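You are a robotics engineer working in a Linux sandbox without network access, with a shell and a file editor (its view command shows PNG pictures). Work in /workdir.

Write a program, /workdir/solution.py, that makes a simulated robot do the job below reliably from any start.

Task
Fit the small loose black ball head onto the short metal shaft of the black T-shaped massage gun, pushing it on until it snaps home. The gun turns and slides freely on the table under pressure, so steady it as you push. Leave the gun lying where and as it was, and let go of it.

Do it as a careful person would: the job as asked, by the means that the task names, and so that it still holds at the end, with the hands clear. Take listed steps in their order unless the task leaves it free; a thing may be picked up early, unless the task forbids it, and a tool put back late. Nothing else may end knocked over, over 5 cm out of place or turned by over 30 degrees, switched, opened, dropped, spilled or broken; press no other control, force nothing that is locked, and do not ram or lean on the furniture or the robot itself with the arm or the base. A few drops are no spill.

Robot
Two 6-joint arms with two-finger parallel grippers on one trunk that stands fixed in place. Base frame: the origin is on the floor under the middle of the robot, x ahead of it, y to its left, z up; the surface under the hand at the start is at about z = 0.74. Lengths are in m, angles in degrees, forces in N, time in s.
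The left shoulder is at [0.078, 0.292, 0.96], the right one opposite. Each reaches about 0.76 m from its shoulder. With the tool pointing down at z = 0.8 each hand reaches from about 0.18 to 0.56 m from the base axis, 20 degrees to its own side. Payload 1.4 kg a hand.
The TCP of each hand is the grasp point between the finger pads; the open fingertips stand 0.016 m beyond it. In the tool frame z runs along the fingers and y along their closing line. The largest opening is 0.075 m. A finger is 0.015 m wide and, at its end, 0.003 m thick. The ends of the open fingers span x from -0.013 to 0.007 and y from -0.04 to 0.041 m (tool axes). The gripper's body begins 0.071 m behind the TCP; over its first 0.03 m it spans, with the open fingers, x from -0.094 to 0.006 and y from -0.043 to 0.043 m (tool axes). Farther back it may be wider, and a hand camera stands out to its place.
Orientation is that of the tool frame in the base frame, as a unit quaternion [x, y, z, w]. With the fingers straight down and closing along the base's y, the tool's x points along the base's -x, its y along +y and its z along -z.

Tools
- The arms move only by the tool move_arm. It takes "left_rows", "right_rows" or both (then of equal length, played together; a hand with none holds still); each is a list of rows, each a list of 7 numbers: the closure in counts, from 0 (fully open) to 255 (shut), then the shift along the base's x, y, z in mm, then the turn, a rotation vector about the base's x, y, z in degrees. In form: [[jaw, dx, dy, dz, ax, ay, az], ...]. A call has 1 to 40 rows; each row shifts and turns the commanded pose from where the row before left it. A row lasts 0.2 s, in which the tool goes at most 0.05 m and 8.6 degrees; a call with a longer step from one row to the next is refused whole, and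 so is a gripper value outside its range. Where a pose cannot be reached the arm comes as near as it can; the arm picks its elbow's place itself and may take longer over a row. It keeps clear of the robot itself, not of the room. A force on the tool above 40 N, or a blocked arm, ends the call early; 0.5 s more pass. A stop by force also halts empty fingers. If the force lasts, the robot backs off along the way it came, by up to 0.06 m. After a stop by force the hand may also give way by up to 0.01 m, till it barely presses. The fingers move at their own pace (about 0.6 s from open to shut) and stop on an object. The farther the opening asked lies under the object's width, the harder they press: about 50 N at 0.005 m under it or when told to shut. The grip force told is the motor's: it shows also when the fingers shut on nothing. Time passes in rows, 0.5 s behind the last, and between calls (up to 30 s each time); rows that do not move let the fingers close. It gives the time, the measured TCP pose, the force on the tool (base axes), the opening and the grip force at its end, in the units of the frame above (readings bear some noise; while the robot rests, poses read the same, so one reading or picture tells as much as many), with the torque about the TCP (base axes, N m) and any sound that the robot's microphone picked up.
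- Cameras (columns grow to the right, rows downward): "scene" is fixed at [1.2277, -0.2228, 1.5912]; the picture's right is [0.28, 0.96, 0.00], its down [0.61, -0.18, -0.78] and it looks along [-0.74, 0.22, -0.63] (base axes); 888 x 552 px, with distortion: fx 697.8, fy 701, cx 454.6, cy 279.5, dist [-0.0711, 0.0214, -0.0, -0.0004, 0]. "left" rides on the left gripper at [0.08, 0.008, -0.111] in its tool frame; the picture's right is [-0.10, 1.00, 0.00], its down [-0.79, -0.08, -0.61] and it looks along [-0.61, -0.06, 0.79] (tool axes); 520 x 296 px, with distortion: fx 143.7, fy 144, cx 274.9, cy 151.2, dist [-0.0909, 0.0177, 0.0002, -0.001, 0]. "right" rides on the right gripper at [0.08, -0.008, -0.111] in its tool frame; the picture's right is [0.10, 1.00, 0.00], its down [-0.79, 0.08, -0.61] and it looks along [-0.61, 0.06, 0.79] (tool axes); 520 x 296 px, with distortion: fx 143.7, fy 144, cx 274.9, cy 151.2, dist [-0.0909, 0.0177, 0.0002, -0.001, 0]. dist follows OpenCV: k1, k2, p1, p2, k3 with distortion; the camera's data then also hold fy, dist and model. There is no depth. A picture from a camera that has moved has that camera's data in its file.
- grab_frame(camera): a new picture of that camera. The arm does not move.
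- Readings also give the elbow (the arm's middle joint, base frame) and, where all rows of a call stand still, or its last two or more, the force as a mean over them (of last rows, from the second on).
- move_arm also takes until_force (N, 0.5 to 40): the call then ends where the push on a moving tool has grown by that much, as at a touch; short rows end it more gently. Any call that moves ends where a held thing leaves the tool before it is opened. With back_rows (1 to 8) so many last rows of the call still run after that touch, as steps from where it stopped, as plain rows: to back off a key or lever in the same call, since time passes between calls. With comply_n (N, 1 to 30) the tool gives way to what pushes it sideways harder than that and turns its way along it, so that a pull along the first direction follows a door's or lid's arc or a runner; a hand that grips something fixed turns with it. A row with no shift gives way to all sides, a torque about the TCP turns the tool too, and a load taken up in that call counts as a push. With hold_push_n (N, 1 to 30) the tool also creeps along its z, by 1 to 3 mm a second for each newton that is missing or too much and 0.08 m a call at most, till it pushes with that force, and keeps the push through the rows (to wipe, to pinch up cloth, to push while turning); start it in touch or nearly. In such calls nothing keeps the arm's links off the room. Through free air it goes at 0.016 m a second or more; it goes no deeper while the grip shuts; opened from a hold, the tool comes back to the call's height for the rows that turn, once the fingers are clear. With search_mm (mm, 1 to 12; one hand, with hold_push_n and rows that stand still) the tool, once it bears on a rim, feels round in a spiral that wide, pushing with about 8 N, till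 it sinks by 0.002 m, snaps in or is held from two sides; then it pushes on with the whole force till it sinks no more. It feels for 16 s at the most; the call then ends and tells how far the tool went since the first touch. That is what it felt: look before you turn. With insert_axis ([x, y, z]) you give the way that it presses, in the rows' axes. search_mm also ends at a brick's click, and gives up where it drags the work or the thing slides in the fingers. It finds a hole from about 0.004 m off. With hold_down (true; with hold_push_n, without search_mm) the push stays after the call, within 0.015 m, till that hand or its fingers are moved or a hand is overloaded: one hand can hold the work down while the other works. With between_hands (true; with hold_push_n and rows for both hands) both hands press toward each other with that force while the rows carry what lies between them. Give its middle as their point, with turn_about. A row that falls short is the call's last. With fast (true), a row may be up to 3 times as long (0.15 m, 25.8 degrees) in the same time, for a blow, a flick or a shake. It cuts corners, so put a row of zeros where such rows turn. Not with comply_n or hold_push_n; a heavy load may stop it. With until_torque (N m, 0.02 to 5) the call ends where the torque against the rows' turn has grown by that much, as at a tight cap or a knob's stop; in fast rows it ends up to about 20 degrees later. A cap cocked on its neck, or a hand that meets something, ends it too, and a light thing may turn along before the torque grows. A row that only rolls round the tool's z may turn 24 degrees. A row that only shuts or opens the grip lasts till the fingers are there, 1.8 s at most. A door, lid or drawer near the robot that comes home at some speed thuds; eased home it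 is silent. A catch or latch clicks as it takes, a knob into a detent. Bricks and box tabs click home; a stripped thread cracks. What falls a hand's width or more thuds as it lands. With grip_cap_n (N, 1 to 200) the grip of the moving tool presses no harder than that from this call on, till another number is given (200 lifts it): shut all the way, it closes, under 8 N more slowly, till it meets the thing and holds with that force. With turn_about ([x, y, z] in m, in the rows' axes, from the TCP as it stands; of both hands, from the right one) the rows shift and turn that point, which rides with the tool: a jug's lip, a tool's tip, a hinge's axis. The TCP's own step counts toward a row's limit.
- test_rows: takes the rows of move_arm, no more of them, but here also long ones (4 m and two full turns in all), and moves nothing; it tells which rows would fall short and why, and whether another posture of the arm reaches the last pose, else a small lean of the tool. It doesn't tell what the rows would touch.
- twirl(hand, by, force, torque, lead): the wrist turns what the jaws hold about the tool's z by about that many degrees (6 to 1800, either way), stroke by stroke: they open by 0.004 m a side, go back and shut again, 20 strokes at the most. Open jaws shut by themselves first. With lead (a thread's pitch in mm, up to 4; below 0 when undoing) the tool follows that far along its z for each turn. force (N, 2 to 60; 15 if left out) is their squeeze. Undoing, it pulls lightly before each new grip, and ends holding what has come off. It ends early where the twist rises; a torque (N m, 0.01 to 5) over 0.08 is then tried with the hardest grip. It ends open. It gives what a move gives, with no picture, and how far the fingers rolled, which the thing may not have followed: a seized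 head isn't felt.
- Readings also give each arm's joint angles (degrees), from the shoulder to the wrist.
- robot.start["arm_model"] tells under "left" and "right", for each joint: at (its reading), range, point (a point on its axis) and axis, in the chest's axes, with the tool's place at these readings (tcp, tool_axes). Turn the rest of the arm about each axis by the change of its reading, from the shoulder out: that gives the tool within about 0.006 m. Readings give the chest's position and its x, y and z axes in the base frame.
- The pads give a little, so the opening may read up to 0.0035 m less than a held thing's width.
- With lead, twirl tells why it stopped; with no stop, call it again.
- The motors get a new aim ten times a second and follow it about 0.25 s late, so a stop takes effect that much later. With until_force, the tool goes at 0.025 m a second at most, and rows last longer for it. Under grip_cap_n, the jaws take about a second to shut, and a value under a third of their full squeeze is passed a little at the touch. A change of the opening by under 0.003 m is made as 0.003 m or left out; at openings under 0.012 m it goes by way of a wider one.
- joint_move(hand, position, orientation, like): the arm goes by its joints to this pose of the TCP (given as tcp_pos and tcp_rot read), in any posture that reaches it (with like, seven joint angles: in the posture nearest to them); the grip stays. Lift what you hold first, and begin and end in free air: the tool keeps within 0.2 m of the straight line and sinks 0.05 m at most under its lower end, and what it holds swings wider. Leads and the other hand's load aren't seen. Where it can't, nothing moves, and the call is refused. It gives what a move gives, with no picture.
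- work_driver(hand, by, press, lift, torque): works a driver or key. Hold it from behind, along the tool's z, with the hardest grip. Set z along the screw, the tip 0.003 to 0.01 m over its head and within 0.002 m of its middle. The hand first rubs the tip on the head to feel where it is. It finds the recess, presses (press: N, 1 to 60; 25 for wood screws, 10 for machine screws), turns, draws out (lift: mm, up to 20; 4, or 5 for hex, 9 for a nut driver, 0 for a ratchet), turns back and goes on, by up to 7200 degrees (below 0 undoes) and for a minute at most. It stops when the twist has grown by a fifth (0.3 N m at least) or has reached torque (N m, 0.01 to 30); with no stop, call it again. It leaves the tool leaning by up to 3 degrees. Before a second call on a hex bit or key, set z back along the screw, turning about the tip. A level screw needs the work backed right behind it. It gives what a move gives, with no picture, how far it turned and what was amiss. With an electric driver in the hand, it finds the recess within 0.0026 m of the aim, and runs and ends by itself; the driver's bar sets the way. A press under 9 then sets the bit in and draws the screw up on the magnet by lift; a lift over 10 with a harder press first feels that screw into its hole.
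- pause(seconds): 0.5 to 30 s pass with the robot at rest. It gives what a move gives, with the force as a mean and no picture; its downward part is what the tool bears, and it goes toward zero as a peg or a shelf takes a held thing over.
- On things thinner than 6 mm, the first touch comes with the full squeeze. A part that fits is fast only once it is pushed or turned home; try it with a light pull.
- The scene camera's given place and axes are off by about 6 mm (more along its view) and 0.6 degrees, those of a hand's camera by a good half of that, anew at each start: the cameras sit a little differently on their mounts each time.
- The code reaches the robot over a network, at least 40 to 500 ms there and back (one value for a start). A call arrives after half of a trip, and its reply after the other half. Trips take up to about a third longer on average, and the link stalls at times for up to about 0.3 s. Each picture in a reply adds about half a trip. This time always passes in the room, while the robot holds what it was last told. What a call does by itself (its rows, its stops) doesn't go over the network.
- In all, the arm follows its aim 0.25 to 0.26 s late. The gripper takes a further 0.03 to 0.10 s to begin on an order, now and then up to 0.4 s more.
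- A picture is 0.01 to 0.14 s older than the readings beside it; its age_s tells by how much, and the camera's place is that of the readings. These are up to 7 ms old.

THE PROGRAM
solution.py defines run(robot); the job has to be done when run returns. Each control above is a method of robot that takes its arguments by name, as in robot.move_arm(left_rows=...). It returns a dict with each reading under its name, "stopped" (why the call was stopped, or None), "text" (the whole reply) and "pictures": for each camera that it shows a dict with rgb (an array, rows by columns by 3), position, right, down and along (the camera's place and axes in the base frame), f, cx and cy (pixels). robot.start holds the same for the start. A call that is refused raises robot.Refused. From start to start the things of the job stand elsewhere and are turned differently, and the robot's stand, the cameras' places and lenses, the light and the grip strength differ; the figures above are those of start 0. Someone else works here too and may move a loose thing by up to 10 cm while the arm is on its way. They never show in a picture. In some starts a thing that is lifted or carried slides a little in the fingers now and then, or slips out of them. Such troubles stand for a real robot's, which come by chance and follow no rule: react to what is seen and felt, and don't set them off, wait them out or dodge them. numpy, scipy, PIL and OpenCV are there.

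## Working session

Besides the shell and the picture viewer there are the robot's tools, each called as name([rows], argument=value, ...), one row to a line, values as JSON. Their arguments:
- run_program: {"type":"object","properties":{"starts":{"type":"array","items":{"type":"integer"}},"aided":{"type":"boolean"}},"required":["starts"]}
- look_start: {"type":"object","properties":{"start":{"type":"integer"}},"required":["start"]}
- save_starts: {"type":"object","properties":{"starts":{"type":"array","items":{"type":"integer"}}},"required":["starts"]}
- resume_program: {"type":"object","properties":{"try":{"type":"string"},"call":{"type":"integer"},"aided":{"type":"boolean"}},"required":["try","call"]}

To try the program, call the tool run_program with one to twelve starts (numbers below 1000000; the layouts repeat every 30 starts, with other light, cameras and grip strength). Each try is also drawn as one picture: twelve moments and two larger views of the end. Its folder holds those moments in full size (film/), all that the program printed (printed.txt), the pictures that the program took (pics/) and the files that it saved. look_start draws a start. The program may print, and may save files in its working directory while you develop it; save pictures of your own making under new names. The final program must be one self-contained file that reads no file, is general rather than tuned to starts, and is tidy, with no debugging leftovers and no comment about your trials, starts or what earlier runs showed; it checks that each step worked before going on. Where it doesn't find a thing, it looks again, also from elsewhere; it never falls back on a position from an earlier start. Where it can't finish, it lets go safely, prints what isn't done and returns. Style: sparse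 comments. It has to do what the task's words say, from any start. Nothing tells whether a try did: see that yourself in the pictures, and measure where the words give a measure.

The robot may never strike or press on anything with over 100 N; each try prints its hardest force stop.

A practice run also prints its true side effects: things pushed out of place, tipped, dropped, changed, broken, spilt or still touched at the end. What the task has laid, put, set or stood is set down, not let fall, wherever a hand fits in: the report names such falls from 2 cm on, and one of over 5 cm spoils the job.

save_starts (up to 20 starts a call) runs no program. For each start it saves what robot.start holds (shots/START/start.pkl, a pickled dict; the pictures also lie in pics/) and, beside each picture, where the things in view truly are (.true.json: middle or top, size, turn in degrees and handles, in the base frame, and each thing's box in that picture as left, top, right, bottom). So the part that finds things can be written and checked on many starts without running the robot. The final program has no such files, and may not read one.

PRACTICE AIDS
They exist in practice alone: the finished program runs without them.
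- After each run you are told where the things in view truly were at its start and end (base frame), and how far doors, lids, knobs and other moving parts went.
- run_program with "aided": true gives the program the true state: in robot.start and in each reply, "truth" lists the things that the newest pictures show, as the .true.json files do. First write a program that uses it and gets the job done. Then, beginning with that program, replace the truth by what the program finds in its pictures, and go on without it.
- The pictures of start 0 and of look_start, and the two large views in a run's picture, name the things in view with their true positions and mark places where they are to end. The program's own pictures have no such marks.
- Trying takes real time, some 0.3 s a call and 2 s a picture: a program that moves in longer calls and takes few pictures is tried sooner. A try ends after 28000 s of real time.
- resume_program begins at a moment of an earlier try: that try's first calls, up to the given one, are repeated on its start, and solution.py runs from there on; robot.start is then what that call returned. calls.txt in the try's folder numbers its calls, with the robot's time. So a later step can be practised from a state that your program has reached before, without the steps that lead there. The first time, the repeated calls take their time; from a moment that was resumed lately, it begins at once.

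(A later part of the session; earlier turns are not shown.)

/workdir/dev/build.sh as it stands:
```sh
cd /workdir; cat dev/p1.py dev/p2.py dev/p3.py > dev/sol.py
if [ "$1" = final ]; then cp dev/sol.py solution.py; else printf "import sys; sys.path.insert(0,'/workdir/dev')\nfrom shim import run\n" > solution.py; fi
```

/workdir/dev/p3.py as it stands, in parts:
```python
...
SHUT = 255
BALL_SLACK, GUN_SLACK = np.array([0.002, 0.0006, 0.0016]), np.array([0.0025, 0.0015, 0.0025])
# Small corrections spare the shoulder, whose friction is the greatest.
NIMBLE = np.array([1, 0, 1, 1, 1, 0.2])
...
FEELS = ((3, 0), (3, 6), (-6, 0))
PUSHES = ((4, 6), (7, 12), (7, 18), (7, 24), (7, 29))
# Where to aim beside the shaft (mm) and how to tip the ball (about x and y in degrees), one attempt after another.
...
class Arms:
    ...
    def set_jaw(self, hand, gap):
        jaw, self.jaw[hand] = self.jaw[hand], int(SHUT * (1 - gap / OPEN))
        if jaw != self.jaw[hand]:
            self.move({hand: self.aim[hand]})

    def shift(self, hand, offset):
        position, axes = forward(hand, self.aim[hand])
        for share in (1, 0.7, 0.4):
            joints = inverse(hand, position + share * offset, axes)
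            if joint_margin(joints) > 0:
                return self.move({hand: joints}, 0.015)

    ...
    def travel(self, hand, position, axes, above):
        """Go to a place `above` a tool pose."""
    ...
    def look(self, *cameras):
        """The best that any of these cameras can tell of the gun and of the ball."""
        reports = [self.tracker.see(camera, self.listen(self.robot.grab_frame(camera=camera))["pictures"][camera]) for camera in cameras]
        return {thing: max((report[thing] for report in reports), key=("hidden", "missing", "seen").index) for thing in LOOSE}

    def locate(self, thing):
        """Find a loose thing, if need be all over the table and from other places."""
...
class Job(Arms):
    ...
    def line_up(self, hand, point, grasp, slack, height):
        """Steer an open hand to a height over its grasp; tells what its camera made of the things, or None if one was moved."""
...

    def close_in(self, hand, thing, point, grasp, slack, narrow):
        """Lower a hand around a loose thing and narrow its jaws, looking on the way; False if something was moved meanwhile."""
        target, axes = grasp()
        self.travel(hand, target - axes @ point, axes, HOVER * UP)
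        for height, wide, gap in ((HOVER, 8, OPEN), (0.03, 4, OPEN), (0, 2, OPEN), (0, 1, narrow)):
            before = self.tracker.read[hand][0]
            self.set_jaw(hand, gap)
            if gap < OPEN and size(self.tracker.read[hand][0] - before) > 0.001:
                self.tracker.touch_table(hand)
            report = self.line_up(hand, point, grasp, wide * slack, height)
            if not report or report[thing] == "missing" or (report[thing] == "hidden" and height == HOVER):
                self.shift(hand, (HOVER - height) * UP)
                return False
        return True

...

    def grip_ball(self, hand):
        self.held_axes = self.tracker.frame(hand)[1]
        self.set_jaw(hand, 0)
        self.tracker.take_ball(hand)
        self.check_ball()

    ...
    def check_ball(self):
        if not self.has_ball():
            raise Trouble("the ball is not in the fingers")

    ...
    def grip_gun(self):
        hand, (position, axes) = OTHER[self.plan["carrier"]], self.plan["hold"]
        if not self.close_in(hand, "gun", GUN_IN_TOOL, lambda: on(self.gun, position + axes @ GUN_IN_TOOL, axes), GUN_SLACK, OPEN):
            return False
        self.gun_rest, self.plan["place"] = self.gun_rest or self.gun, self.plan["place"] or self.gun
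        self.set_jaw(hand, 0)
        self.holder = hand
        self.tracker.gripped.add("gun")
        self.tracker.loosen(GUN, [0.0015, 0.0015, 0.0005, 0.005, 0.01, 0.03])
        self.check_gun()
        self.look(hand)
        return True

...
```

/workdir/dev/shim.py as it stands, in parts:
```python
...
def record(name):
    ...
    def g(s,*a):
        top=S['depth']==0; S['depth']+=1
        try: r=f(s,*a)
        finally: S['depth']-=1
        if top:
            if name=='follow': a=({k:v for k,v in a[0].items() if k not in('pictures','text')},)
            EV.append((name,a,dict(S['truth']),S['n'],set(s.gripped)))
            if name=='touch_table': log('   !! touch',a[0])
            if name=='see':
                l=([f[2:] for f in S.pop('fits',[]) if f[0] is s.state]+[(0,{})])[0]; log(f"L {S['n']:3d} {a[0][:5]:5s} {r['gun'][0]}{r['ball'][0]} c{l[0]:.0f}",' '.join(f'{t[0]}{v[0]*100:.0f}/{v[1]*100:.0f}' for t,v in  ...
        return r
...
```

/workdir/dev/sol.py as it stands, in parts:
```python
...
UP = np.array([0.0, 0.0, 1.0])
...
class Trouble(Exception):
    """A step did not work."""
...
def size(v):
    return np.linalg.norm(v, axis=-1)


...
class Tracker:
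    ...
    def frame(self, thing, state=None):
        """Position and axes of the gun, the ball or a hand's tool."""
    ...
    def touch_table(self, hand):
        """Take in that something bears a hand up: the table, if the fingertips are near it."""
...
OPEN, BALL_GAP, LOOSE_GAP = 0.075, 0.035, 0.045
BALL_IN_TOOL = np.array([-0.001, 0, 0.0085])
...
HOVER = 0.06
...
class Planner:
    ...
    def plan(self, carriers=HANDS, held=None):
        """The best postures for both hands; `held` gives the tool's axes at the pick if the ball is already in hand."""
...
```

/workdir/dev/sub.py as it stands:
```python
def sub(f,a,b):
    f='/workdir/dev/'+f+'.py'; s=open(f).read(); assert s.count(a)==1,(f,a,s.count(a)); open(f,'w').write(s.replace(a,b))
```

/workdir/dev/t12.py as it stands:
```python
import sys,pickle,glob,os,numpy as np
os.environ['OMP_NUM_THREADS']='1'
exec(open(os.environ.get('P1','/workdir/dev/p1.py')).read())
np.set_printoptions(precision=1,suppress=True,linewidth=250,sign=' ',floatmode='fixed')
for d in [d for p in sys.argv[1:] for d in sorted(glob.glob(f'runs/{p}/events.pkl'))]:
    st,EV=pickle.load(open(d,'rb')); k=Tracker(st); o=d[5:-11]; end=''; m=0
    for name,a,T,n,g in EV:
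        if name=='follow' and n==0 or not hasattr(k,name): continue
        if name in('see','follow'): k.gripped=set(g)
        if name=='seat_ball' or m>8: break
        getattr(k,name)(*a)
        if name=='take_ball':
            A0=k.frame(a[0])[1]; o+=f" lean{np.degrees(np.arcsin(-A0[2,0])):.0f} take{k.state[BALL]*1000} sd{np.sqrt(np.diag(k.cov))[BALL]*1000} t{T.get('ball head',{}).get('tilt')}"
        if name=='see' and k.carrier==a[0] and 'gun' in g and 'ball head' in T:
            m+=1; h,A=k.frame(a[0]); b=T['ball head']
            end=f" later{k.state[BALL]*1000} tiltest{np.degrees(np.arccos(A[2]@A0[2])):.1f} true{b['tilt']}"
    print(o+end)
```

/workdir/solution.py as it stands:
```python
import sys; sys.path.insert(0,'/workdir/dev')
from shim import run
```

run_program(starts=[2,32,41], aided=true)

```text
start 2: the program ran to its end; ended at 75 s after 76 calls; force stops 0; side effects: none; picture: runs/041_start2/film.png
truly, at the start (base frame, m): massage gun middle [0.345, 0.221, 0.76], turned 11.0 degrees; ball head middle [0.37, -0.01, 0.755], turned -90.0 degrees; flat side panel middle [0.615, 0.319, 0.74], its own corners [[0.509, 0.377, 0.74], [0.507, 0.265, 0.74], [0.722, 0.261, 0.74], [0.724, 0.373, 0.74]], 100% lying open; mate cup middle [0.558, -0.167, 0.788], turned -90.0 degrees; inner tier steel tube middle [0.567, 0.602, 0.951], turned -164.0 degrees; panel sleeve middle [0.566, 0.606, 0.951], turned -164.0 degrees; inner tier side panel middle [0.566, 0.606, 0.85], its own corners [[0.55, 0.66, 0.758], [0.582, 0.552, 0.758], [0.582, 0.552, 0.942], [0.55, 0.66, 0.942]], 5% lying open; flat side panel middle [0.676, 0.311, 0.741], its own corners [[0.572, 0.373, 0.741], [0.565, 0.262, 0.741], [0.78, 0.248, 0.74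], [0.787, 0.36, 0.74]], 100% lying open; flask cup middle [0.558, -0.265, 0.972], turned -70.0 degrees; phone middle [0.647, -0.02, 0.79], turned -130.0 degrees; vacuum flask middle [0.558, -0.265, 0.857], turned -70.0 degrees; panel sleeve middle [0.566, 0.606, 0.748], turned -164.0 degrees
truly, at the end (base frame, m): massage gun middle [0.343, 0.223, 0.76], turned 9.0 degrees; ball head middle [0.409, 0.281, 0.761], turned -45.0 degrees; flat side panel middle [0.615, 0.319, 0.74], its own corners [[0.509, 0.377, 0.74], [0.507, 0.265, 0.74], [0.722, 0.261, 0.74], [0.724, 0.373, 0.74]], 100% lying open; flat side panel middle [0.676, 0.311, 0.741], its own corners [[0.572, 0.373, 0.741], [0.565, 0.262, 0.741], [0.78, 0.248, 0.74], [0.787, 0.36, 0.74]], 100% lying open; inner tier steel tube middle [0.567, 0.602, 0.951], turned -164.0 degrees; inner tier side panel middle [0.566, 0.606, 0.85], its own corners [[0.55, 0.66, 0.758], [0.582, 0.552, 0.758], [0.582, 0.552, 0.942], [0.55, 0.66, 0.942]], 5% lying open; panel sleeve middle [0.566, 0.606, 0.951], turned -164.0 degrees; phone middle [0.647, -0.02, 0.79], turned -130.0 degrees; panel sleeve middle [0.566, 0.606, 0.748], turned -164.0 degrees; mate cup middle [0.558, -0.167, 0.788], turned -90.0 degrees
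truly, parts that move: carton lid turns from 0 (shut) to 170 (open) degrees: -0 at the start, -0 to -0 on the way, -0 at the end

start 32: the program ran to its end; ended at 127 s after 125 calls; force stops 0; side effects: none; picture: runs/041_start32/film.png
truly, at the start (base frame, m): massage gun middle [0.345, 0.221, 0.76], turned 11.0 degrees; ball head middle [0.37, -0.01, 0.755], turned -90.0 degrees; mate cup middle [0.558, -0.167, 0.788], turned -90.0 degrees; phone middle [0.647, -0.02, 0.79], turned -130.0 degrees; flask cup middle [0.558, -0.265, 0.972], turned -70.0 degrees; vacuum flask middle [0.558, -0.265, 0.857], turned -70.0 degrees; panel sleeve middle [0.566, 0.606, 0.951], turned -164.0 degrees; flat side panel middle [0.615, 0.319, 0.74], its own corners [[0.509, 0.377, 0.74], [0.507, 0.265, 0.74], [0.722, 0.261, 0.74], [0.724, 0.373, 0.74]], 100% lying open
truly, at the end (base frame, m): massage gun middle [0.344, 0.225, 0.76], turned 11.0 degrees; phone middle [0.647, -0.02, 0.79], turned -130.0 degrees; ball head middle [0.408, 0.286, 0.761], turned -30.0 degrees; mate cup middle [0.558, -0.167, 0.788], turned -90.0 degrees; loose steel tube middle [0.729, 0.103, 0.745], turned -90.0 degrees; carton lid middle [0.733, -0.088, 0.795], turned to -0.0 degrees (shut 0.0, open 170.0); loose steel tube middle [0.741, 0.078, 0.745], turned -92.0 degrees; green carton middle [0.733, -0.088, 0.767], turned -130.0 degrees; loose steel tube middle [0.775, 0.058, 0.745], turned -92.0 degrees; loose steel tube middle [0.77, 0.09, 0.745], turned -92.0 degrees; vacuum flask middle [0.558, -0.265, 0.857], turned -70.0 degrees; flat side panel middle [0.615, 0.319, 0.74], its own corners [[0.509, 0.377, 0.74], [0.507, 0.265, 0.74], [0.722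, 0.261, 0.74], [0.724, 0.373, 0.74]], 100% lying open; flat side panel middle [0.676, 0.311, 0.741], its own corners [[0.572, 0.373, 0.741], [0.565, 0.262, 0.741], [0.78, 0.248, 0.74], [0.787, 0.36, 0.74]], 100% lying open; black case middle [0.695, -0.266, 0.767], turned -130.0 degrees; instruction leaflet middle [0.796, -0.186, 0.794], its own corners [[0.831, -0.059, 0.804], [0.678, -0.244, 0.806], [0.763, -0.313, 0.8], [0.913, -0.128, 0.779]], 100% lying open; pen middle [0.55, -0.36, 0.745], turned -30.0 degrees
truly, parts that move: carton lid turns from 0 (shut) to 170 (open) degrees: -0 at the start, -0 to -0 on the way, -0 at the end

start 41: the program ran to its end; ended at 94 s after 101 calls; force stops 0; side effects: none; picture: runs/041_start41/film.png
truly, at the start (base frame, m): massage gun middle [0.468, 0.181, 0.76], turned 66.0 degrees; ball head middle [0.42, -0.06, 0.755], turned -90.0 degrees; mate cup middle [0.608, -0.217, 0.788], turned -90.0 degrees; flat side panel middle [0.665, 0.269, 0.74], its own corners [[0.558, 0.327, 0.74], [0.557, 0.215, 0.74], [0.771, 0.211, 0.74], [0.773, 0.323, 0.74]], 100% lying open; panel sleeve middle [0.616, 0.556, 0.951], turned -164.0 degrees; flask cup middle [0.608, -0.315, 0.972], turned -70.0 degrees; vacuum flask middle [0.608, -0.315, 0.857], turned -70.0 degrees
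truly, at the end (base frame, m): massage gun middle [0.468, 0.178, 0.76], turned 63.0 degrees; ball head middle [0.461, 0.266, 0.761], turned -76.0 degrees; flat side panel middle [0.665, 0.269, 0.74], its own corners [[0.558, 0.327, 0.74], [0.557, 0.215, 0.74], [0.771, 0.211, 0.74], [0.773, 0.323, 0.74]], 100% lying open; inner tier side panel middle [0.616, 0.556, 0.85], its own corners [[0.6, 0.61, 0.758], [0.632, 0.502, 0.758], [0.632, 0.502, 0.942], [0.6, 0.61, 0.942]], 5% lying open; inner tier steel tube middle [0.617, 0.552, 0.748], turned -164.0 degrees; panel sleeve middle [0.616, 0.556, 0.748], turned -164.0 degrees; flat side panel middle [0.726, 0.261, 0.741], its own corners [[0.622, 0.323, 0.741], [0.615, 0.212, 0.741], [0.83, 0.199, 0.74], [0.837, 0.31, 0.74]], 100% lying open; phone middle [0.697, -0.07, 0.79], turned -130.0 degrees; rack shelf middle [0.836, 0.526, 0.85], turned -164.0 degrees; loose steel tube middle [0.779, 0.054, 0.745], turned -90.0 degrees; mate cup middle [0.608, -0.217, 0.788], turned -90.0 degrees; loose steel tube middle [0.791, 0.028, 0.745], turned -92.0 degrees
truly, parts that move: carton lid turns from 0 (shut) to 170 (open) degrees: -0 at the start, -0 to -0 on the way, -0 at the end
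```

```bash
cd /workdir; python3 dev/sum.py 041
```

```text
2 1.95 left [-60.8 -74.2] 264/45/-6 fit 177/4/-2 np2 err[0.6 0.4 0. ] tilt3/1 tries1 SNAP@b [0.7 0. regrips0 dist 0mm/0 gun 3mm/-2 top1 76 74.0 (([28.3, -0. , 0. ]), 1) HOME
         !! touch le !! touch left
32 2.03 right [-60.8 -43.5] 88/-15/8 fit 164/-29/7 slide[48 -92 -60] np2 err[0.2 -0.1 -0.8] tilt4/1 tries1 SNAP@press 7 18 regrips1 dist 0mm/0 gun 4mm/0 top5 125 125.1 (([28.5, 0.7, 0. ]), 1) HOME
         !! touch ri !! touch right
41 0.80 left [-96. 0.8] 176/30/-7 fit 192/-31/1 np2 err[0.3 0.5 0.4] tilt2/1 tries1 SNAP@press 7 24 regrips1 dist 0mm/0 gun 3mm/-3 top1 101 93.3 (([29.2, -0.8, 0. ]), 1) HOME
```

```bash
cd /workdir; cat > dev/lg.sh <<'E'
# lg.sh RUN FROMREGEX NLINES : compact log
awk -v p="$2" '$0~p{f=1} f' /workdir/runs/$1/log.txt | head -$3 | sed -E 's/ dg\[.*//; s/  +/ /g; s/\[ /[/g; s/ move / /' | cut -c1-${4:-170}
E
bash dev/lg.sh 041_start41 '^# seek' 66; for s in 2 32; do grep -B4 -A5 'touch ' runs/041_start$s/log.txt | sed -E 's/ dg\[.*//; s/  +/ /g' | cut -c1-130; done
```

```text
# seek_shaft
# bring_ball [10. 0. 1.] [3. 2. 2.5]
 44 47.2 l2 p[466.3 285.3 766.4] F[0.7 0.1 0.9] g25.0 true[44.9 1.5 2. ] t2 
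 45 48.1 l1 p[463.1 280.2 763.7] F[-3.2 0.3 1.6] g26.4 true[37.7 2.4 -1. ] t2 
 46 48.9 l1 p[463.6 279.3 764.9] F[-6.1 -1.9 1.1] g27.6 true[37.3 1. 0. ] t2 
L 47 left ss c5 g74/76 b52/52 est[37.9 1.4 -0.3] true[37.3 1. 0. ] tilt2/1
L 48 right sh c0 g47/64 est[37.8 1.4 -0.3] true[37.3 1. 0. ] tilt2/1
L 49 scene ss c2 g68/77 b27/27 est[37.6 1.5 0.4] true[37.3 1. 0. ] tilt2/1
# bring_ball [0.7 0. -1.5] [1.8 1. 1.5]
 50 50.8 l1 p[462.5 274. 765.1] F[0.3 0.3 1. ] g27.7 true[32.4 -0.3 0. ] t2 
 51 51.7 l1 p[460.6 269.9 764. ] F[-0.7 0.8 -0.1] g27.7 true[27.9 -0.4 -1. ] t2 
L 52 left ss c1 g74/77 b46/48 est[28.3 0.3 -0.1] true[27.9 -0.4 -1. ] tilt2/1
L 53 right sh c0 g46/59 est[28.3 0.3 -0.2] true[27.9 -0.4 -1. ] tilt2/1
# bring_ball [0.7 0. 2.5] [1.8 1. 1.5]
 54 53.3 l1 p[461. 270.8 764.3] F[3.8 1.6 -1.4] g27.7 true[27.9 -0.4 -1. ] t2 
 55 54.1 l1 p[460.7 270.6 764.1] F[-2.1 0. -0.9] g27.7 true[27.9 -0.4 -1. ] t2 
 56 55.0 l1 p[460.8 270.5 767.3] F[-1.1 -1.4 -0.3] g27.7 true[27.9 -0.4 2. ] t3 
L 57 left ss c1 g73/77 b46/48 est[28.3 0. 3.1] true[27.9 -0.4 2. ] tilt3/1
L 58 right sh c0 g49/62 est[28.3 0. 3.1] true[27.9 -0.4 2. ] tilt3/1
# press 3 0
 59 57.1 l4 p[460.1 268.8 768.2] F[3.5 3.1 0.2] g27.7 r4 p[402.3 157.8 768.3] F[-2.5 -4.2 2.5] g41.8 true[27.9 -0.4 3. ] t3 
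L 60 left ss c2 g75/78 b48/48 est[28. 0.2 4.3] true[27.9 -0.4 3. ] tilt3/1
L 61 right sh c2 g53/64 est[28. 0.2 4.1] true[27.9 -0.4 3. ] tilt3/1
# press 3 6
 62 59.8 l6 p[460.1 269.5 764.8] F[2.1 2.3 5. ] g27.7 r6 p[402. 157.3 767.4] F[-3.2 -4.7 4.5] g41.8 true[27.9 -0.4 1. ] t3 
L 63 left ss c2 g73/77 b44/46 est[28.1 0.1 2.7] true[27.9 -0.4 1. ] tilt3/1
L 64 right sh c1 g50/62 est[28.1 0.1 2.3] true[27.9 -0.4 1. ] tilt3/1
# press -6 0
 65 62.9 l8 p[463.2 273.9 766.1] F[2.1 -2.2 -0.7] g27.7 r8 p[402.7 155.7 767. ] F[3.2 4.6 3.4] g41.8 true[29.2 -0.8 2. ] t2 
L 66 left ss c11 g74/78 b44/46 est[29.1 -0.2 4. ] true[29.2 -0.8 2. ] tilt2/1
L 67 right sh c9 g54/66 est[29.2 -0.2 4. ] true[29.2 -0.8 2. ] tilt2/1
# press 0 2
 68 65.9 l8 p[460.6 270. 766.2] F[4. 1.5 0.9] g27.7 r8 p[402.2 157.5 768.1] F[-0.3 -1.1 1.3] g41.8 true[27.9 -0.4 2. ] t3 
# regrip_ball
 69 66.9 l1 p[460.2 270.1 766.1] F[-0.9 -0.1 1.3] g44.7 true[27.9 -0.4 1. ] t1 
L 70 left ss c9 g72/77 b92/92 est[28.3 -0.1 3.3] true[27.9 -0.4 1. ] tilt1/1
L 71 right sh c8 g41/57 est[28.3 -0.1 3.2] true[27.9 -0.4 1. ] tilt1/1
 72 68.4 l1 p[460.3 270.1 765.2] F[-1.9 -0.2 1.3] g44.7 true[27.9 -0.4 1. ] t1 
L 73 left ss c1 g73/77 b88/88 est[28.3 -0.1 3.6] true[27.9 -0.4 1. ] tilt1/1
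 74 69.5 l1 p[460.6 269.9 764.6] F[-4.8 -2.3 1.5] g44.7 true[27.9 -0.4 1. ] t1 
L 75 left ss c0 g72/76 b92/92 est[28.3 -0.1 3.8] true[27.9 -0.4 1. ] tilt1/1
L 76 left ss c0 g71/76 b92/92 est[28.3 -0.1 4. ] true[27.9 -0.4 1. ] tilt1/1
L 77 right sh c0 g40/57 est[28.3 -0.1 3.9] true[27.9 -0.4 1. ] tilt1/1
 78 72.2 l1 p[461. 269.6 764.5] F[-2.1 -0.2 1.7] g27.7 true[27.9 -0.4 1. ] t2 
# press 4 6
 79 74.0 l6 p[460.2 268.5 763. ] F[3.2 3.7 6.3] g27.7 r6 p[401.8 157.4 767.1] F[-1.9 -2.9 6.7] g41.7 true[27.9 -0.4 1. ] t2 
L 80 left ss c3 g73/77 b46/48 est[27.9 0.2 3.8] true[27.9 -0.4 1. ] tilt2/1
L 81 right sh c1 g51/63 est[27.9 0.2 3.7] true[27.9 -0.4 1. ] tilt2/1
# press 7 12
 82 76.4 l5 p[459.2 268.2 761.1] F[3.3 5.8 12.7] g27.7 r5 p[400.9 157.8 766.5] F[-4.7 -6.6 9.1] g41.7 true[27.9 -0.4 1. ] t2 
L 83 left ss c4 g74/77 b44/46 est[27.7 0.2 3.9] true[27.9 -0.4 1. ] tilt2/1
L 84 right sh c1 g52/63 est[27.8 0.2 3.8] true[27.9 -0.4 1. ] tilt2/1
# press 7 18
 85 78.8 l5 p[460.1 269. 759.3] F[-0.7 4.3 17.8] g27.7 r5 p[400.6 157.4 766. ] F[-4.3 -5.7 11.9] g41.7 true[27.9 -0.4 1. ] t2 
L 86 left ss c3 g73/78 b44/46 est[27.6 0.2 4.1] true[27.9 -0.4 1. ] tilt2/1
L 87 right sh c1 g51/63 est[27.7 0.2 3.9] true[27.9 -0.4 1. ] tilt2/1
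# press 7 24
 88 81.2 l5 p[460.5 269.7 757.3] F[0.6 4.9 22.6] g27.7 r5 p[400.3 157.3 765.3] F[-1.1 -1.6 14.2] g41.7 true[27.9 -0.4 0. ] t1 ('!!', {'heard': 'snap'})
# press 0 0
 89 84.4 l13 p[461. 269.4 763.3] F[0. 0.4 0.3] g27.7 r13 p[402.7 156.9 767.8] F[-1.6 -2.4 2.2] g41.6 true[28.8 0.1 0. ] t1 
# release_ball
 90 85.6 l1 p[461. 269.4 763.3] F[0.7 0.6 0.2] g44.7 true[28.8 0.1 0. ] t1 
 91 87.2 l4 p[465. 290.7 798.2] F[-3.2 -2.4 -0.8] g44.7 true[29.2 -0.8 0. ] t1 
L 92 left ss c12 g82/85 b92/92 est[28.7 -0.1 0.9] true[29.2 -0.8 0. ] tilt1/1
L 93 right sh c6 g58/70 est[28.7 -0.1 1.1] true[29.2 -0.8 0. ] tilt1/1
# leave_gun
L 7 left hs c1 b100/100 l100/100 est[ -65.1 -278.9 -1.1] true[ -65.5 -278.5 -6. ] tilt0/1
 8 16.6 move l3 p[364.9 -17.3 762.6] F[-1. 2.6 2.4] g75.1 true[ -65.5 -278.5 -6. ] t0 
L 9 left hs c1 b100/100 l100/100 est[ -65.1 -278.9 -1.1] true[ -65.5 -278.5 -6. ] tilt0/1
 10 18.0 move l1 p[364.1 -15.8 760.1] F[-2.2 3.5 1.5] g44.9 true[ -65.5 -278.5 -6. ] t0 
 !! touch left
 11 18.8 move l1 p[364. -17.3 764.3] F[-4.2 4.3 1. ] g44.9 true[ -65.5 -278.5 -6. ] t0 
 12 19.6 move l1 p[363.7 -17.2 765.4] F[-2.9 2.3 0.9] g44.9 true[ -65.5 -278.5 -6. ] t0 
 13 20.5 move l1 p[364. -17.6 766.7] F[-2.9 4.1 0.5] g44.9 true[ -65.5 -278.5 -6. ] t0 
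 14 21.3 move l1 p[364.8 -17.2 767.3] F[-5.8 5.3 0.9] g44.9 true[ -65.5 -278.5 -6. ] t0 
L 15 left hs c2 b100/100 est[ -65.1 -278.9 -1.2] true[ -65.5 -278.5 -6. ] tilt0/1
 5 12.9 move r1 p[367.2 -6.4 791.3] F[ 2.1 0.3 1.4] g75.0 true[ -65.5 -278.5 -6. ] t0 
L 6 right ss c1 g25/25 b100/100 r100/100 est[ -65.5 -279.4 -1.3] true[ -65.5 -278.5 -6. ] tilt0/1
 7 14.6 move r3 p[364.6 -4.8 765.3] F[ 4.4 -1.2 3.8] g75.0 true[ -65.5 -278.5 -6. ] t0 
 8 15.5 move r1 p[364.5 -5.1 764.9] F[-2.5 -2. 5.7] g75.0 true[ -65.5 -278.5 -6. ] t0 
 !! touch right
 9 16.8 move r3 p[ 367.6 3.4 771.2] F[ 0.4 -1.1 -1.4] g75.0 true[ -65.5 -278.5 -6. ] t0 
 10 17.7 move r1 p[367.1 -2.4 770.4] F[ 1.9 -0.3 -3.2] g75.0 true[ -65.5 -278.5 -6. ] t0 
 11 18.6 move r1 p[367.2 -4.2 769.6] F[-0.9 0.8 0.7] g75.0 true[ -65.5 -278.5 -6. ] t0 
 12 19.5 move r1 p[367.8 -4.9 769.5] F[ 2.4 2.1 -1.6] g75.0 true[ -65.5 -278.5 -6. ] t0 
 13 20.4 move r1 p[368.4 -6.8 767.4] F[ 2.2 1.6 -0.3] g75.0 true[ -65.5 -278.5 -6. ] t0 
```

```bash
cd /workdir; python3 dev/t12.py '041*'; bash dev/lg.sh 041_start32 '^# close_in right' 40 140 | tail -22; grep -h -B1 -A1 ' g4[45]\.[0-9] ' runs/041_start41/log.txt | head -3 | cut -c1-120
```

```text
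041_start2 lean4 take[-1.0  0.0  8.6] sd[ 1.0  0.3  1.2] t1 later[-2.3  0.0  9.5] tiltest0.1 true3
041_start32 lean-29 take[-1.7  0.0  7.8] sd[ 0.8  0.3  1.0] t1 later[-2.2  0.1  8.1] tiltest0.5 true4
041_start41 lean-31 take[-1.9  0.0  9.8] sd[ 1.0  0.3  1.3] t3 later[-1.3 -0.2  9.0] tiltest1.9 true2
 17 23.5 r1 p[368.1 -6.8 766.6] F[-1.7 -0.5 -0.7] g75.0 true[-65.5 -278.5 -6. ] t0 
L 18 right ss c1 g14/14 b100/100 r100/100 est[-65.7 -279.1 -1.3] true[-65.5 -278.5 -6. ] tilt0/1
 19 25.0 r1 p[369.3 -6.1 766.4] F[1.2 0.1 -1.4] g45.0 true[-65.5 -278.5 -6. ] t0 
 20 25.8 r1 p[370.1 -6.4 766.5] F[1.1 0.2 -1. ] g45.0 true[-65.5 -278.5 -6. ] t0 
 21 26.7 r1 p[369.6 -6.3 765.9] F[1.1 -0.2 -0.3] g45.0 true[-65.5 -278.5 -6. ] t0 
 22 27.8 r1 p[368.9 -7.4 764.2] F[0.9 0.4 0.5] g45.0 true[-65.5 -278.5 -6. ] t0 
L 23 right ss c3 g10/10 b100/100 est[-65.7 -279. -1.4] true[-65.5 -278.5 -6. ] tilt0/1
 24 29.1 r1 p[367.9 -7.4 764.4] F[1.9 -0.3 -1.6] g45.0 true[-65.5 -278.5 -6. ] t0 
 25 30.0 r1 p[366.4 -5.4 764.3] F[1.5 -0.1 -1.2] g45.0 true[-65.5 -278.5 -6. ] t0 
 26 30.9 r1 p[366.4 -5.4 764.4] F[-1.2 -0.8 -1.2] g45.0 true[-65.5 -278.5 -6. ] t0 
 27 31.8 r1 p[368.9 -4.8 764.9] F[-0.2 1.2 -1. ] g45.0 true[-65.5 -278.5 -6. ] t0 
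 28 32.7 r1 p[368.9 -4.7 764.8] F[2.3 0.2 -0.7] g45.0 true[-65.5 -278.5 -6. ] t0 
 29 33.6 r1 p[368.9 -5.2 765. ] F[2.9 0.6 -1. ] g45.0 true[-65.5 -278.5 -6. ] t0 
 30 34.5 r1 p[367.7 -5.6 764.7] F[2. 0.9 -0.5] g45.0 true[-65.5 -278.5 -6. ] t0 
L 31 right ss c1 g13/14 b100/100 est[-65.8 -279. -1.5] true[-65.5 -278.5 -6. ] tilt0/1
 32 36.0 r1 p[367.5 -5.3 764.8] F[0.1 -0. -0.2] g25.0 true[-65.5 -278.5 -6. ] t1 
 33 37.7 r5 p[364.2 -6.7 819.2] F[2.3 1.4 -4.1] g25.0 true[-68.9 -279.9 48. ] t2 
L 34 right ss c2 g30/30 b46/48 est[-68.2 -278.9 52.6] true[-68.9 -279.9 49. ] tilt2/1
# hold_gun
# locate gun
L 35 scene ss c1 g88/100 b15/15 est[-68.7 -279.2 53.6] true[-68.9 -279.9 49. ] tilt2/1
# plan 2.03 carrier right hold [-60.8 -43.5] 88/-15/8 fit 164/-29/7 pick 116/-29/7 slide[48 -92 -60] 0.1s
L  10 left  ss c1 g17/24 b100/100 l80/100 est[-286.4 -101.4   -4.4] true[-285.7 -101.2   -6. ] tilt0/1 dg[ 3.7 -4.6  0. 
   11  15.7 move l1 p[421.8 -64.9 764.7] F[-0.8  0.7  1.4] g45.0 true[-285.7 -101.2   -6. ] t0 
   12  16.5 move l1 p[420.3 -63.5 762.3] F[-4.8  1.7  2.6] g45.0 true[-285.7 -101.2   -6. ] t0 
```

```bash
cd /workdir/dev; python3 - <<'E'
from sub import sub
s=open('p3.py').read()
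a=s.index('    def close_in('); b=s.index('    def grip_ball(')
s=s[:a]+'''    def close_in(self, hand, thing, point, grasp, slack, stages):
        """Lower an open hand around a loose thing, looking on the way; False if something was moved meanwhile."""
        self.set_jaw(hand, OPEN)
        target, axes = grasp()
        self.travel(hand, target - axes @ point, axes, HOVER * UP)
        for height, wide, gap in stages:
            before = self.tracker.read[hand][0]
            self.set_jaw(hand, gap)
            if gap < LOOSE_GAP and size(self.tracker.read[hand][0] - before) > 0.0015:  # a fingertip drags
                self.tracker.touch_table(hand)
            report = self.line_up(hand, point, grasp, wide * slack, height)
            if not report or report[thing] == "missing" or (report[thing] == "hidden" and height == HOVER):
                self.set_jaw(hand, OPEN)
                self.shift(hand, (HOVER - height) * UP)
                return False
        return True

    def fetch_ball(self):
        for again in range(6):
            if again:
                self.locate("ball")
            self.plan = self.planner.plan()
            hand = self.plan["carrier"]
            if self.close_in(hand, "ball", BALL_IN_TOOL, lambda: (self.tracker.frame("ball")[0], self.plan["pick"]), BALL_SLACK, BALL_STAGES):
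                self.ball_rest = self.tracker.frame("ball")[0]
                self.grip_ball(hand)
                self.shift(hand, HOVER * UP)
                self.check_ball()
                self.look(hand)
                return
        raise Trouble("the ball could not be picked up")

'''+s[b:]
open('p3.py','w').write(s)
sub('p3',"GUN_SLACK, OPEN):","GUN_SLACK, GUN_STAGES):")
sub('p3','''np.array([0.002, 0.0006, 0.0016]), np.array([0.0025, 0.0015, 0.0025])
''','''np.array([0.002, 0.0007, 0.0016]), np.array([0.0025, 0.0015, 0.0025])
# Stages of lowering a hand: height over the grasp, multiple of the slack, opening.
GUN_STAGES = ((HOVER, 8, OPEN), (0.03, 4, OPEN), (0, 1, OPEN))
BALL_STAGES = (*GUN_STAGES[:2], (0.01, 3, OPEN), (0, 1.5, 0.053), (0, 1, 0.04))
''')
sub('p3',"(7, 24), (7, 29))","(7, 24), (6, 29), (5, 34))")
sub('shim',"log('   !! touch',a[0])","log('   !! touch',a[0])")
E
cd ..; bash dev/build.sh
```

```text
(no output)
```

run_program(starts=[33,34,37,42,43,44], aided=true)

```text
start 33: the program ran to its end; ended at 104 s after 96 calls; force stops 0; side effects: none; picture: runs/042_start33/film.png
truly, at the start (base frame, m): massage gun middle [0.487, 0.027, 0.76], turned -95.0 degrees; ball head middle [0.42, -0.11, 0.755], turned -90.0 degrees; mate cup middle [0.608, -0.267, 0.788], turned -90.0 degrees; flask cup middle [0.608, -0.365, 0.972], turned -70.0 degrees; vacuum flask middle [0.608, -0.365, 0.857], turned -70.0 degrees; phone middle [0.697, -0.12, 0.79], turned -130.0 degrees; pen middle [0.6, -0.46, 0.745], turned -30.0 degrees
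truly, at the end (base frame, m): massage gun middle [0.487, 0.027, 0.76], turned -96.0 degrees; ball head middle [0.526, -0.052, 0.761], turned -89.0 degrees; flat side panel middle [0.665, 0.219, 0.74], its own corners [[0.559, 0.277, 0.74], [0.557, 0.165, 0.74], [0.772, 0.161, 0.74], [0.774, 0.273, 0.74]], 100% lying open; mate cup middle [0.608, -0.267, 0.788], turned -90.0 degrees; flat side panel middle [0.726, 0.211, 0.741], its own corners [[0.622, 0.273, 0.741], [0.615, 0.162, 0.741], [0.83, 0.148, 0.74], [0.837, 0.26, 0.74]], 100% lying open; phone middle [0.697, -0.12, 0.79], turned -130.0 degrees; vacuum flask middle [0.608, -0.365, 0.857], turned -70.0 degrees; loose steel tube middle [0.779, 0.003, 0.745], turned -90.0 degrees; loose steel tube middle [0.791, -0.022, 0.745], turned -92.0 degrees; carton lid middle [0.783, -0.188, 0.795], turned to -0.0 degrees (shut 0.0, open 170.0); inner tier side panel middle [0.616, 0.506, 0.85], its own corners [[0.6, 0.56, 0.758], [0.632, 0.452, 0.758], [0.632, 0.452, 0.942], [0.6, 0.56, 0.942]], 5% lying open; loose steel tube middle [0.82, -0.01, 0.745], turned -92.0 degrees; green carton middle [0.783, -0.188, 0.767], turned -130.0 degrees; panel sleeve middle [0.616, 0.506, 0.748], turned -164.0 degrees; loose steel tube middle [0.825, -0.042, 0.745], turned -92.0 degrees; black case middle [0.745, -0.366, 0.767], turned -130.0 degrees
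truly, parts that move: carton lid turns from 0 (shut) to 170 (open) degrees: -0 at the start, -0 to -0 on the way, -0 at the end

start 34: the program ran to its end; ended at 78 s after 63 calls; force stops 0; side effects: none; picture: runs/042_start34/film.png
truly, at the start (base frame, m): massage gun middle [0.385, 0.173, 0.76], turned -149.0 degrees; ball head middle [0.37, -0.06, 0.755], turned -90.0 degrees; flat side panel middle [0.615, 0.269, 0.74], its own corners [[0.509, 0.327, 0.74], [0.507, 0.215, 0.74], [0.722, 0.211, 0.74], [0.724, 0.323, 0.74]], 100% lying open; mate cup middle [0.558, -0.217, 0.788], turned -90.0 degrees; flask cup middle [0.558, -0.315, 0.972], turned -70.0 degrees; inner tier steel tube middle [0.567, 0.552, 0.951], turned -164.0 degrees; panel sleeve middle [0.566, 0.556, 0.951], turned -164.0 degrees; vacuum flask middle [0.558, -0.315, 0.857], turned -70.0 degrees; inner tier side panel middle [0.566, 0.556, 0.85], its own corners [[0.55, 0.61, 0.758], [0.582, 0.502, 0.758], [0.582, 0.502, 0.942], [0.55, 0.61, 0.942]], 5% lying open; phone middle [0.647, -0.07, 0.79], turned -130.0 degrees; flat side panel middle [0.676, 0.261, 0.741], its own corners [[0.572, 0.323, 0.741], [0.565, 0.212, 0.741], [0.78, 0.198, 0.74], [0.787, 0.31, 0.74]], 100% lying open; inner tier steel tube middle [0.567, 0.552, 0.748], turned -164.0 degrees; panel sleeve middle [0.566, 0.556, 0.748], turned -164.0 degrees
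truly, at the end (base frame, m): massage gun middle [0.384, 0.171, 0.76], turned -150.0 degrees; ball head middle [0.343, 0.093, 0.761], turned -68.0 degrees; flat side panel middle [0.615, 0.269, 0.74], its own corners [[0.509, 0.327, 0.74], [0.507, 0.215, 0.74], [0.722, 0.211, 0.74], [0.724, 0.323, 0.74]], 100% lying open; flat side panel middle [0.676, 0.261, 0.741], its own corners [[0.572, 0.323, 0.741], [0.565, 0.212, 0.741], [0.78, 0.198, 0.74], [0.787, 0.31, 0.74]], 100% lying open; phone middle [0.647, -0.07, 0.79], turned -130.0 degrees; mate cup middle [0.558, -0.217, 0.788], turned -90.0 degrees; inner tier steel tube middle [0.567, 0.552, 0.951], turned -164.0 degrees; panel sleeve middle [0.566, 0.556, 0.951], turned -164.0 degrees; inner tier side panel middle [0.566, 0.556, 0.85], its own corners [[0.55, 0.61, 0.758], [0.582, 0.502, 0.758], [0.582, 0.502, 0.942], [0.55, 0.61, 0.942]], 5% lying open; loose steel tube middle [0.729, 0.053, 0.745], turned -90.0 degrees; inner tier steel tube middle [0.567, 0.552, 0.748], turned -164.0 degrees; panel sleeve middle [0.566, 0.556, 0.748], turned -164.0 degrees; loose steel tube middle [0.741, 0.028, 0.745], turned -92.0 degrees
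truly, parts that move: carton lid turns from 0 (shut) to 170 (open) degrees: -0 at the start, -0 to -0 on the way, -0 at the end

start 37: the program ran to its end; ended at 60 s after 63 calls; force stops 0; side effects: none; picture: runs/042_start37/film.png
truly, at the start (base frame, m): massage gun middle [0.358, 0.146, 0.76], turned 167.0 degrees; ball head middle [0.42, -0.06, 0.755], turned -90.0 degrees; mate cup middle [0.608, -0.217, 0.788], turned -90.0 degrees; flask cup middle [0.608, -0.315, 0.972], turned -70.0 degrees; vacuum flask middle [0.608, -0.315, 0.857], turned -70.0 degrees; phone middle [0.697, -0.07, 0.79], turned -130.0 degrees; flat side panel middle [0.665, 0.269, 0.74], its own corners [[0.558, 0.327, 0.74], [0.557, 0.215, 0.74], [0.771, 0.211, 0.74], [0.773, 0.323, 0.74]], 100% lying open; panel sleeve middle [0.616, 0.556, 0.951], turned -164.0 degrees
truly, at the end (base frame, m): massage gun middle [0.415, 0.093, 0.76], turned 168.0 degrees; ball head middle [0.332, 0.062, 0.761], turned -61.0 degrees; phone middle [0.697, -0.07, 0.79], turned -130.0 degrees; flat side panel middle [0.665, 0.269, 0.74], its own corners [[0.558, 0.327, 0.74], [0.557, 0.215, 0.74], [0.771, 0.211, 0.74], [0.773, 0.323, 0.74]], 100% lying open; mate cup middle [0.608, -0.217, 0.788], turned -90.0 degrees; flat side panel middle [0.726, 0.261, 0.741], its own corners [[0.622, 0.323, 0.741], [0.615, 0.212, 0.741], [0.83, 0.199, 0.74], [0.837, 0.31, 0.74]], 100% lying open; loose steel tube middle [0.779, 0.054, 0.745], turned -90.0 degrees; loose steel tube middle [0.791, 0.028, 0.745], turned -92.0 degrees; loose steel tube middle [0.82, 0.04, 0.745], turned -92.0 degrees; carton lid middle [0.783, -0.138, 0.795], turned to -0.0 degrees (shut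 0.0, open 170.0); loose steel tube middle [0.825, 0.008, 0.745], turned -92.0 degrees
truly, parts that move: carton lid turns from 0 (shut) to 170 (open) degrees: -0 at the start, -0 to -0 on the way, -0 at the end

start 42: the program ran to its end; ended at 72 s after 57 calls; force stops 0; side effects: none; picture: runs/042_start42/film.png
truly, at the start (base frame, m): massage gun middle [0.391, 0.183, 0.76], turned 178.0 degrees; ball head middle [0.42, -0.06, 0.755], turned -90.0 degrees; flat side panel middle [0.665, 0.269, 0.74], its own corners [[0.558, 0.327, 0.74], [0.557, 0.215, 0.74], [0.771, 0.211, 0.74], [0.773, 0.323, 0.74]], 100% lying open; mate cup middle [0.608, -0.217, 0.788], turned -90.0 degrees; flask cup middle [0.608, -0.315, 0.972], turned -70.0 degrees; flat side panel middle [0.726, 0.261, 0.741], its own corners [[0.622, 0.323, 0.741], [0.615, 0.212, 0.741], [0.83, 0.199, 0.74], [0.837, 0.31, 0.74]], 100% lying open; vacuum flask middle [0.608, -0.315, 0.857], turned -70.0 degrees; inner tier steel tube middle [0.617, 0.552, 0.951], turned -164.0 degrees
truly, at the end (base frame, m): massage gun middle [0.392, 0.183, 0.76], turned 178.0 degrees; ball head middle [0.315, 0.139, 0.761], turned -57.0 degrees; flat side panel middle [0.665, 0.269, 0.74], its own corners [[0.558, 0.327, 0.74], [0.557, 0.215, 0.74], [0.771, 0.211, 0.74], [0.773, 0.323, 0.74]], 100% lying open; flat side panel middle [0.726, 0.261, 0.741], its own corners [[0.622, 0.323, 0.741], [0.615, 0.212, 0.741], [0.83, 0.199, 0.74], [0.837, 0.31, 0.74]], 100% lying open; inner tier steel tube middle [0.617, 0.552, 0.951], turned -164.0 degrees; panel sleeve middle [0.616, 0.556, 0.951], turned -164.0 degrees; inner tier side panel middle [0.616, 0.556,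 0.85], its own corners [[0.6, 0.61, 0.758], [0.632, 0.502, 0.758], [0.632, 0.502, 0.942], [0.6, 0.61, 0.942]], 5% lying open; mate cup middle [0.608, -0.217, 0.788], turned -90.0 degrees; inner tier steel tube middle [0.617, 0.552, 0.748], turned -164.0 degrees; panel sleeve middle [0.616, 0.556, 0.748], turned -164.0 degrees
truly, parts that move: carton lid turns from 0 (shut) to 170 (open) degrees: -0 at the start, -0 to -0 on the way, -0 at the end

start 43: the program ran to its end; ended at 115 s after 129 calls; force stops 0; side effects: none; picture: runs/042_start43/film.png
truly, at the start (base frame, m): massage gun middle [0.343, 0.124, 0.76], turned -116.0 degrees; ball head middle [0.37, -0.11, 0.755], turned -90.0 degrees; mate cup middle [0.558, -0.267, 0.788], turned -90.0 degrees; flat side panel middle [0.615, 0.219, 0.74], its own corners [[0.508, 0.277, 0.74], [0.507, 0.165, 0.74], [0.721, 0.161, 0.74], [0.723, 0.273, 0.74]], 100% lying open; phone middle [0.647, -0.12, 0.79], turned -130.0 degrees; inner tier steel tube middle [0.567, 0.502, 0.951], turned -164.0 degrees; flask cup middle [0.558, -0.365, 0.972], turned -70.0 degrees; panel sleeve middle [0.566, 0.506, 0.951], turned -164.0 degrees; vacuum flask middle [0.558, -0.365, 0.857], turned -70.0 degrees; inner tier side panel middle [0.566, 0.506, 0.85], its own corners [[0.55, 0.56, 0.758], [0.582, 0.452, 0.758], [0.582, 0.452, 0.942], [0.55, 0.56, 0.942]], 5% lying open; flat side panel middle [0.676, 0.211, 0.741], its own corners [[0.572, 0.273, 0.741], [0.565, 0.162, 0.741], [0.78, 0.149, 0.74], [0.787, 0.26, 0.74]], 100% lying open; panel sleeve middle [0.566, 0.506, 0.748], turned -164.0 degrees; carton lid middle [0.733, -0.188, 0.795], turned to -0.0 degrees (shut 0.0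, open 170.0)
truly, at the end (base frame, m): massage gun middle [0.343, 0.124, 0.76], turned -113.0 degrees; ball head middle [0.358, 0.037, 0.761], turned -161.0 degrees; flat side panel middle [0.615, 0.219, 0.74], its own corners [[0.508, 0.277, 0.74], [0.507, 0.165, 0.74], [0.721, 0.161, 0.74], [0.723, 0.273, 0.74]], 100% lying open; flat side panel middle [0.676, 0.211, 0.741], its own corners [[0.572, 0.273, 0.741], [0.565, 0.162, 0.741], [0.78, 0.149, 0.74], [0.787, 0.26, 0.74]], 100% lying open; phone middle [0.647, -0.12, 0.79], turned -130.0 degrees; rack shelf middle [0.786, 0.476, 0.85], turned -164.0 degrees; loose steel tube middle [0.729, 0.004, 0.745], turned -90.0 degrees; loose steel tube middle [0.741, -0.022, 0.745], turned -92.0 degrees; mate cup middle [0.558, -0.267, 0.788], turned -90.0 degrees
truly, parts that move: carton lid turns from 0 (shut) to 170 (open) degrees: -0 at the start, -0 to -0 on the way, -0 at the end

start 44: the program ran to its end; ended at 109 s after 98 calls; force stops 0; side effects: none; picture: runs/042_start44/film.png
truly, at the start (base frame, m): massage gun middle [0.369, 0.115, 0.76], turned -62.0 degrees; ball head middle [0.42, -0.06, 0.755], turned -90.0 degrees; flat side panel middle [0.665, 0.269, 0.74], its own corners [[0.559, 0.327, 0.74], [0.557, 0.215, 0.74], [0.772, 0.211, 0.74], [0.774, 0.323, 0.74]], 100% lying open; mate cup middle [0.608, -0.217, 0.788], turned -90.0 degrees; flask cup middle [0.608, -0.315, 0.972], turned -70.0 degrees; flat side panel middle [0.726, 0.261, 0.741], its own corners [[0.622, 0.323, 0.741], [0.615, 0.212, 0.741], [0.83, 0.198, 0.74], [0.837, 0.31, 0.74]], 100% lying open; vacuum flask middle [0.608, -0.315, 0.857], turned -70.0 degrees; panel sleeve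 middle [0.616, 0.556, 0.951], turned -164.0 degrees
truly, at the end (base frame, m): massage gun middle [0.392, 0.064, 0.76], turned -64.0 degrees; ball head middle [0.467, 0.018, 0.761], turned -80.0 degrees; mate cup middle [0.608, -0.217, 0.788], turned -90.0 degrees; phone middle [0.697, -0.07, 0.79], turned -130.0 degrees; vacuum flask middle [0.608, -0.315, 0.857], turned -70.0 degrees; carton lid middle [0.783, -0.138, 0.795], turned to -0.0 degrees (shut 0.0, open 170.0); green carton middle [0.783, -0.138, 0.767], turned -130.0 degrees; loose steel tube middle [0.779, 0.053, 0.745], turned -90.0 degrees; flask cup middle [0.608, -0.315, 0.972], turned -70.0 degrees; loose steel tube middle [0.791, 0.028, 0.745], turned -92.0 degrees; flat side panel middle [0.665, 0.269, 0.74], its own corners [[0.559, 0.327, 0.74], [0.557, 0.215, 0.74], [0.772, 0.211, 0.74], [0.774, 0.323, 0.74]], 100% lying open; loose steel tube middle [0.825, 0.008, 0.745], turned -92.0 degrees; loose steel tube middle [0.82, 0.04, 0.745], turned -92.0 degrees; black case middle [0.745, -0.316, 0.767], turned -130.0 degrees; pen middle [0.6, -0.41, 0.745], turned -30.0 degrees; flat side panel middle [0.726, 0.261, 0.741], its own corners [[0.622, 0.323, 0.741], [0.615, 0.212, 0.741], [0.83, 0.198, 0.74], [0.837, 0.31, 0.74]], 100% lying open
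truly, parts that move: carton lid turns from 0 (shut) to 170 (open) degrees: -0 at the start, -0 to -0 on the way, -0 at the end
```

```bash
cd /workdir; python3 dev/sum.py 042
```

```text
33 0.84 right [-95.5 -0. ] 180/25/0 fit 196/-30/0 np2 err[0.1 0. -0.8] tilt2/1 tries1 SNAP@press 7 24 regrips1 dist 0mm/0 gun 0mm/-1 top0 96 101.4 (([28.5, 0. , 0. ]), 1) HOME
34 2.90 right [-60.8 -73. ] 266/30/-7 fit 144/-25/0 np2 err[0.5 0.9 0.3] tilt1/1 tries1 SNAP@b [0.7 0. regrips0 dist 0mm/0 gun 2mm/-1 top1 63 74.9 (([28.5, 0. , 0. ]), 1) HOME
37 1.00 right [-60.8 -45. ] 86/-30/7 fit 152/10/0 np3 err[-0.3 0.5 0.5] tilt4/1 tries1 SNAP@b [0.7 0. regrips0 dist 76mm/2 gun 2mm/-1 top0 63 58.8 (([28.7, 0.6, 0. ]), 1) HOME
42 0.81 right [-60.8 -42. ] 90/-0/8 fit 176/-20/0 np2 err[0.6 0.2 0. ] tilt2/1 tries1 SNAP@b [0.7 0. regrips0 dist 0mm/0 gun 1mm/0 top1 57 69.8 (([29.4, -0.3, 0. ]), 1) HOME
43 1.58 left [-59.2 -45. ] 94/-30/-7 fit 159/14/-10 np2 err[-0.5 0.8 0.7] tilt5/1 tries1 SNAP@press 7 18 regrips1 dist 0mm/0 gun 0mm/3 top1 129 114.2 (([28.2, 0.8, 0. ]), 1) HOME
         !! touch le !! touch left
         55  61.1 mo !!', {'left hand out of reach, approached as far as the arm can': 'row 3 (row 3: the arm would meet the other arm; short by 0.003 m and 0.0 degrees)'})
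      ## trouble in  fit_ball the left hand could not get where it had to be
         63  66.5 mo !!', {'left hand out of reach, approached as far as the arm can': 'row 3 (row 3: the arm would meet the other arm; short by 0.008 m and 0.0 degrees)'})
      ## trouble in  fit_ball the left hand could not get where it had to be
44 0.63 right [-95.5 0.8] 177/25/-7 fit 182/-30/0 np3 err[0.3 -1.6 -1.8] tilt3/1 tries1 SNAP@press 7 12 regrips1 dist 56mm/-1 gun 1mm/-1 top1 98 106.6 (([28.2, 0.2, 0. ]), 1) HOME
```

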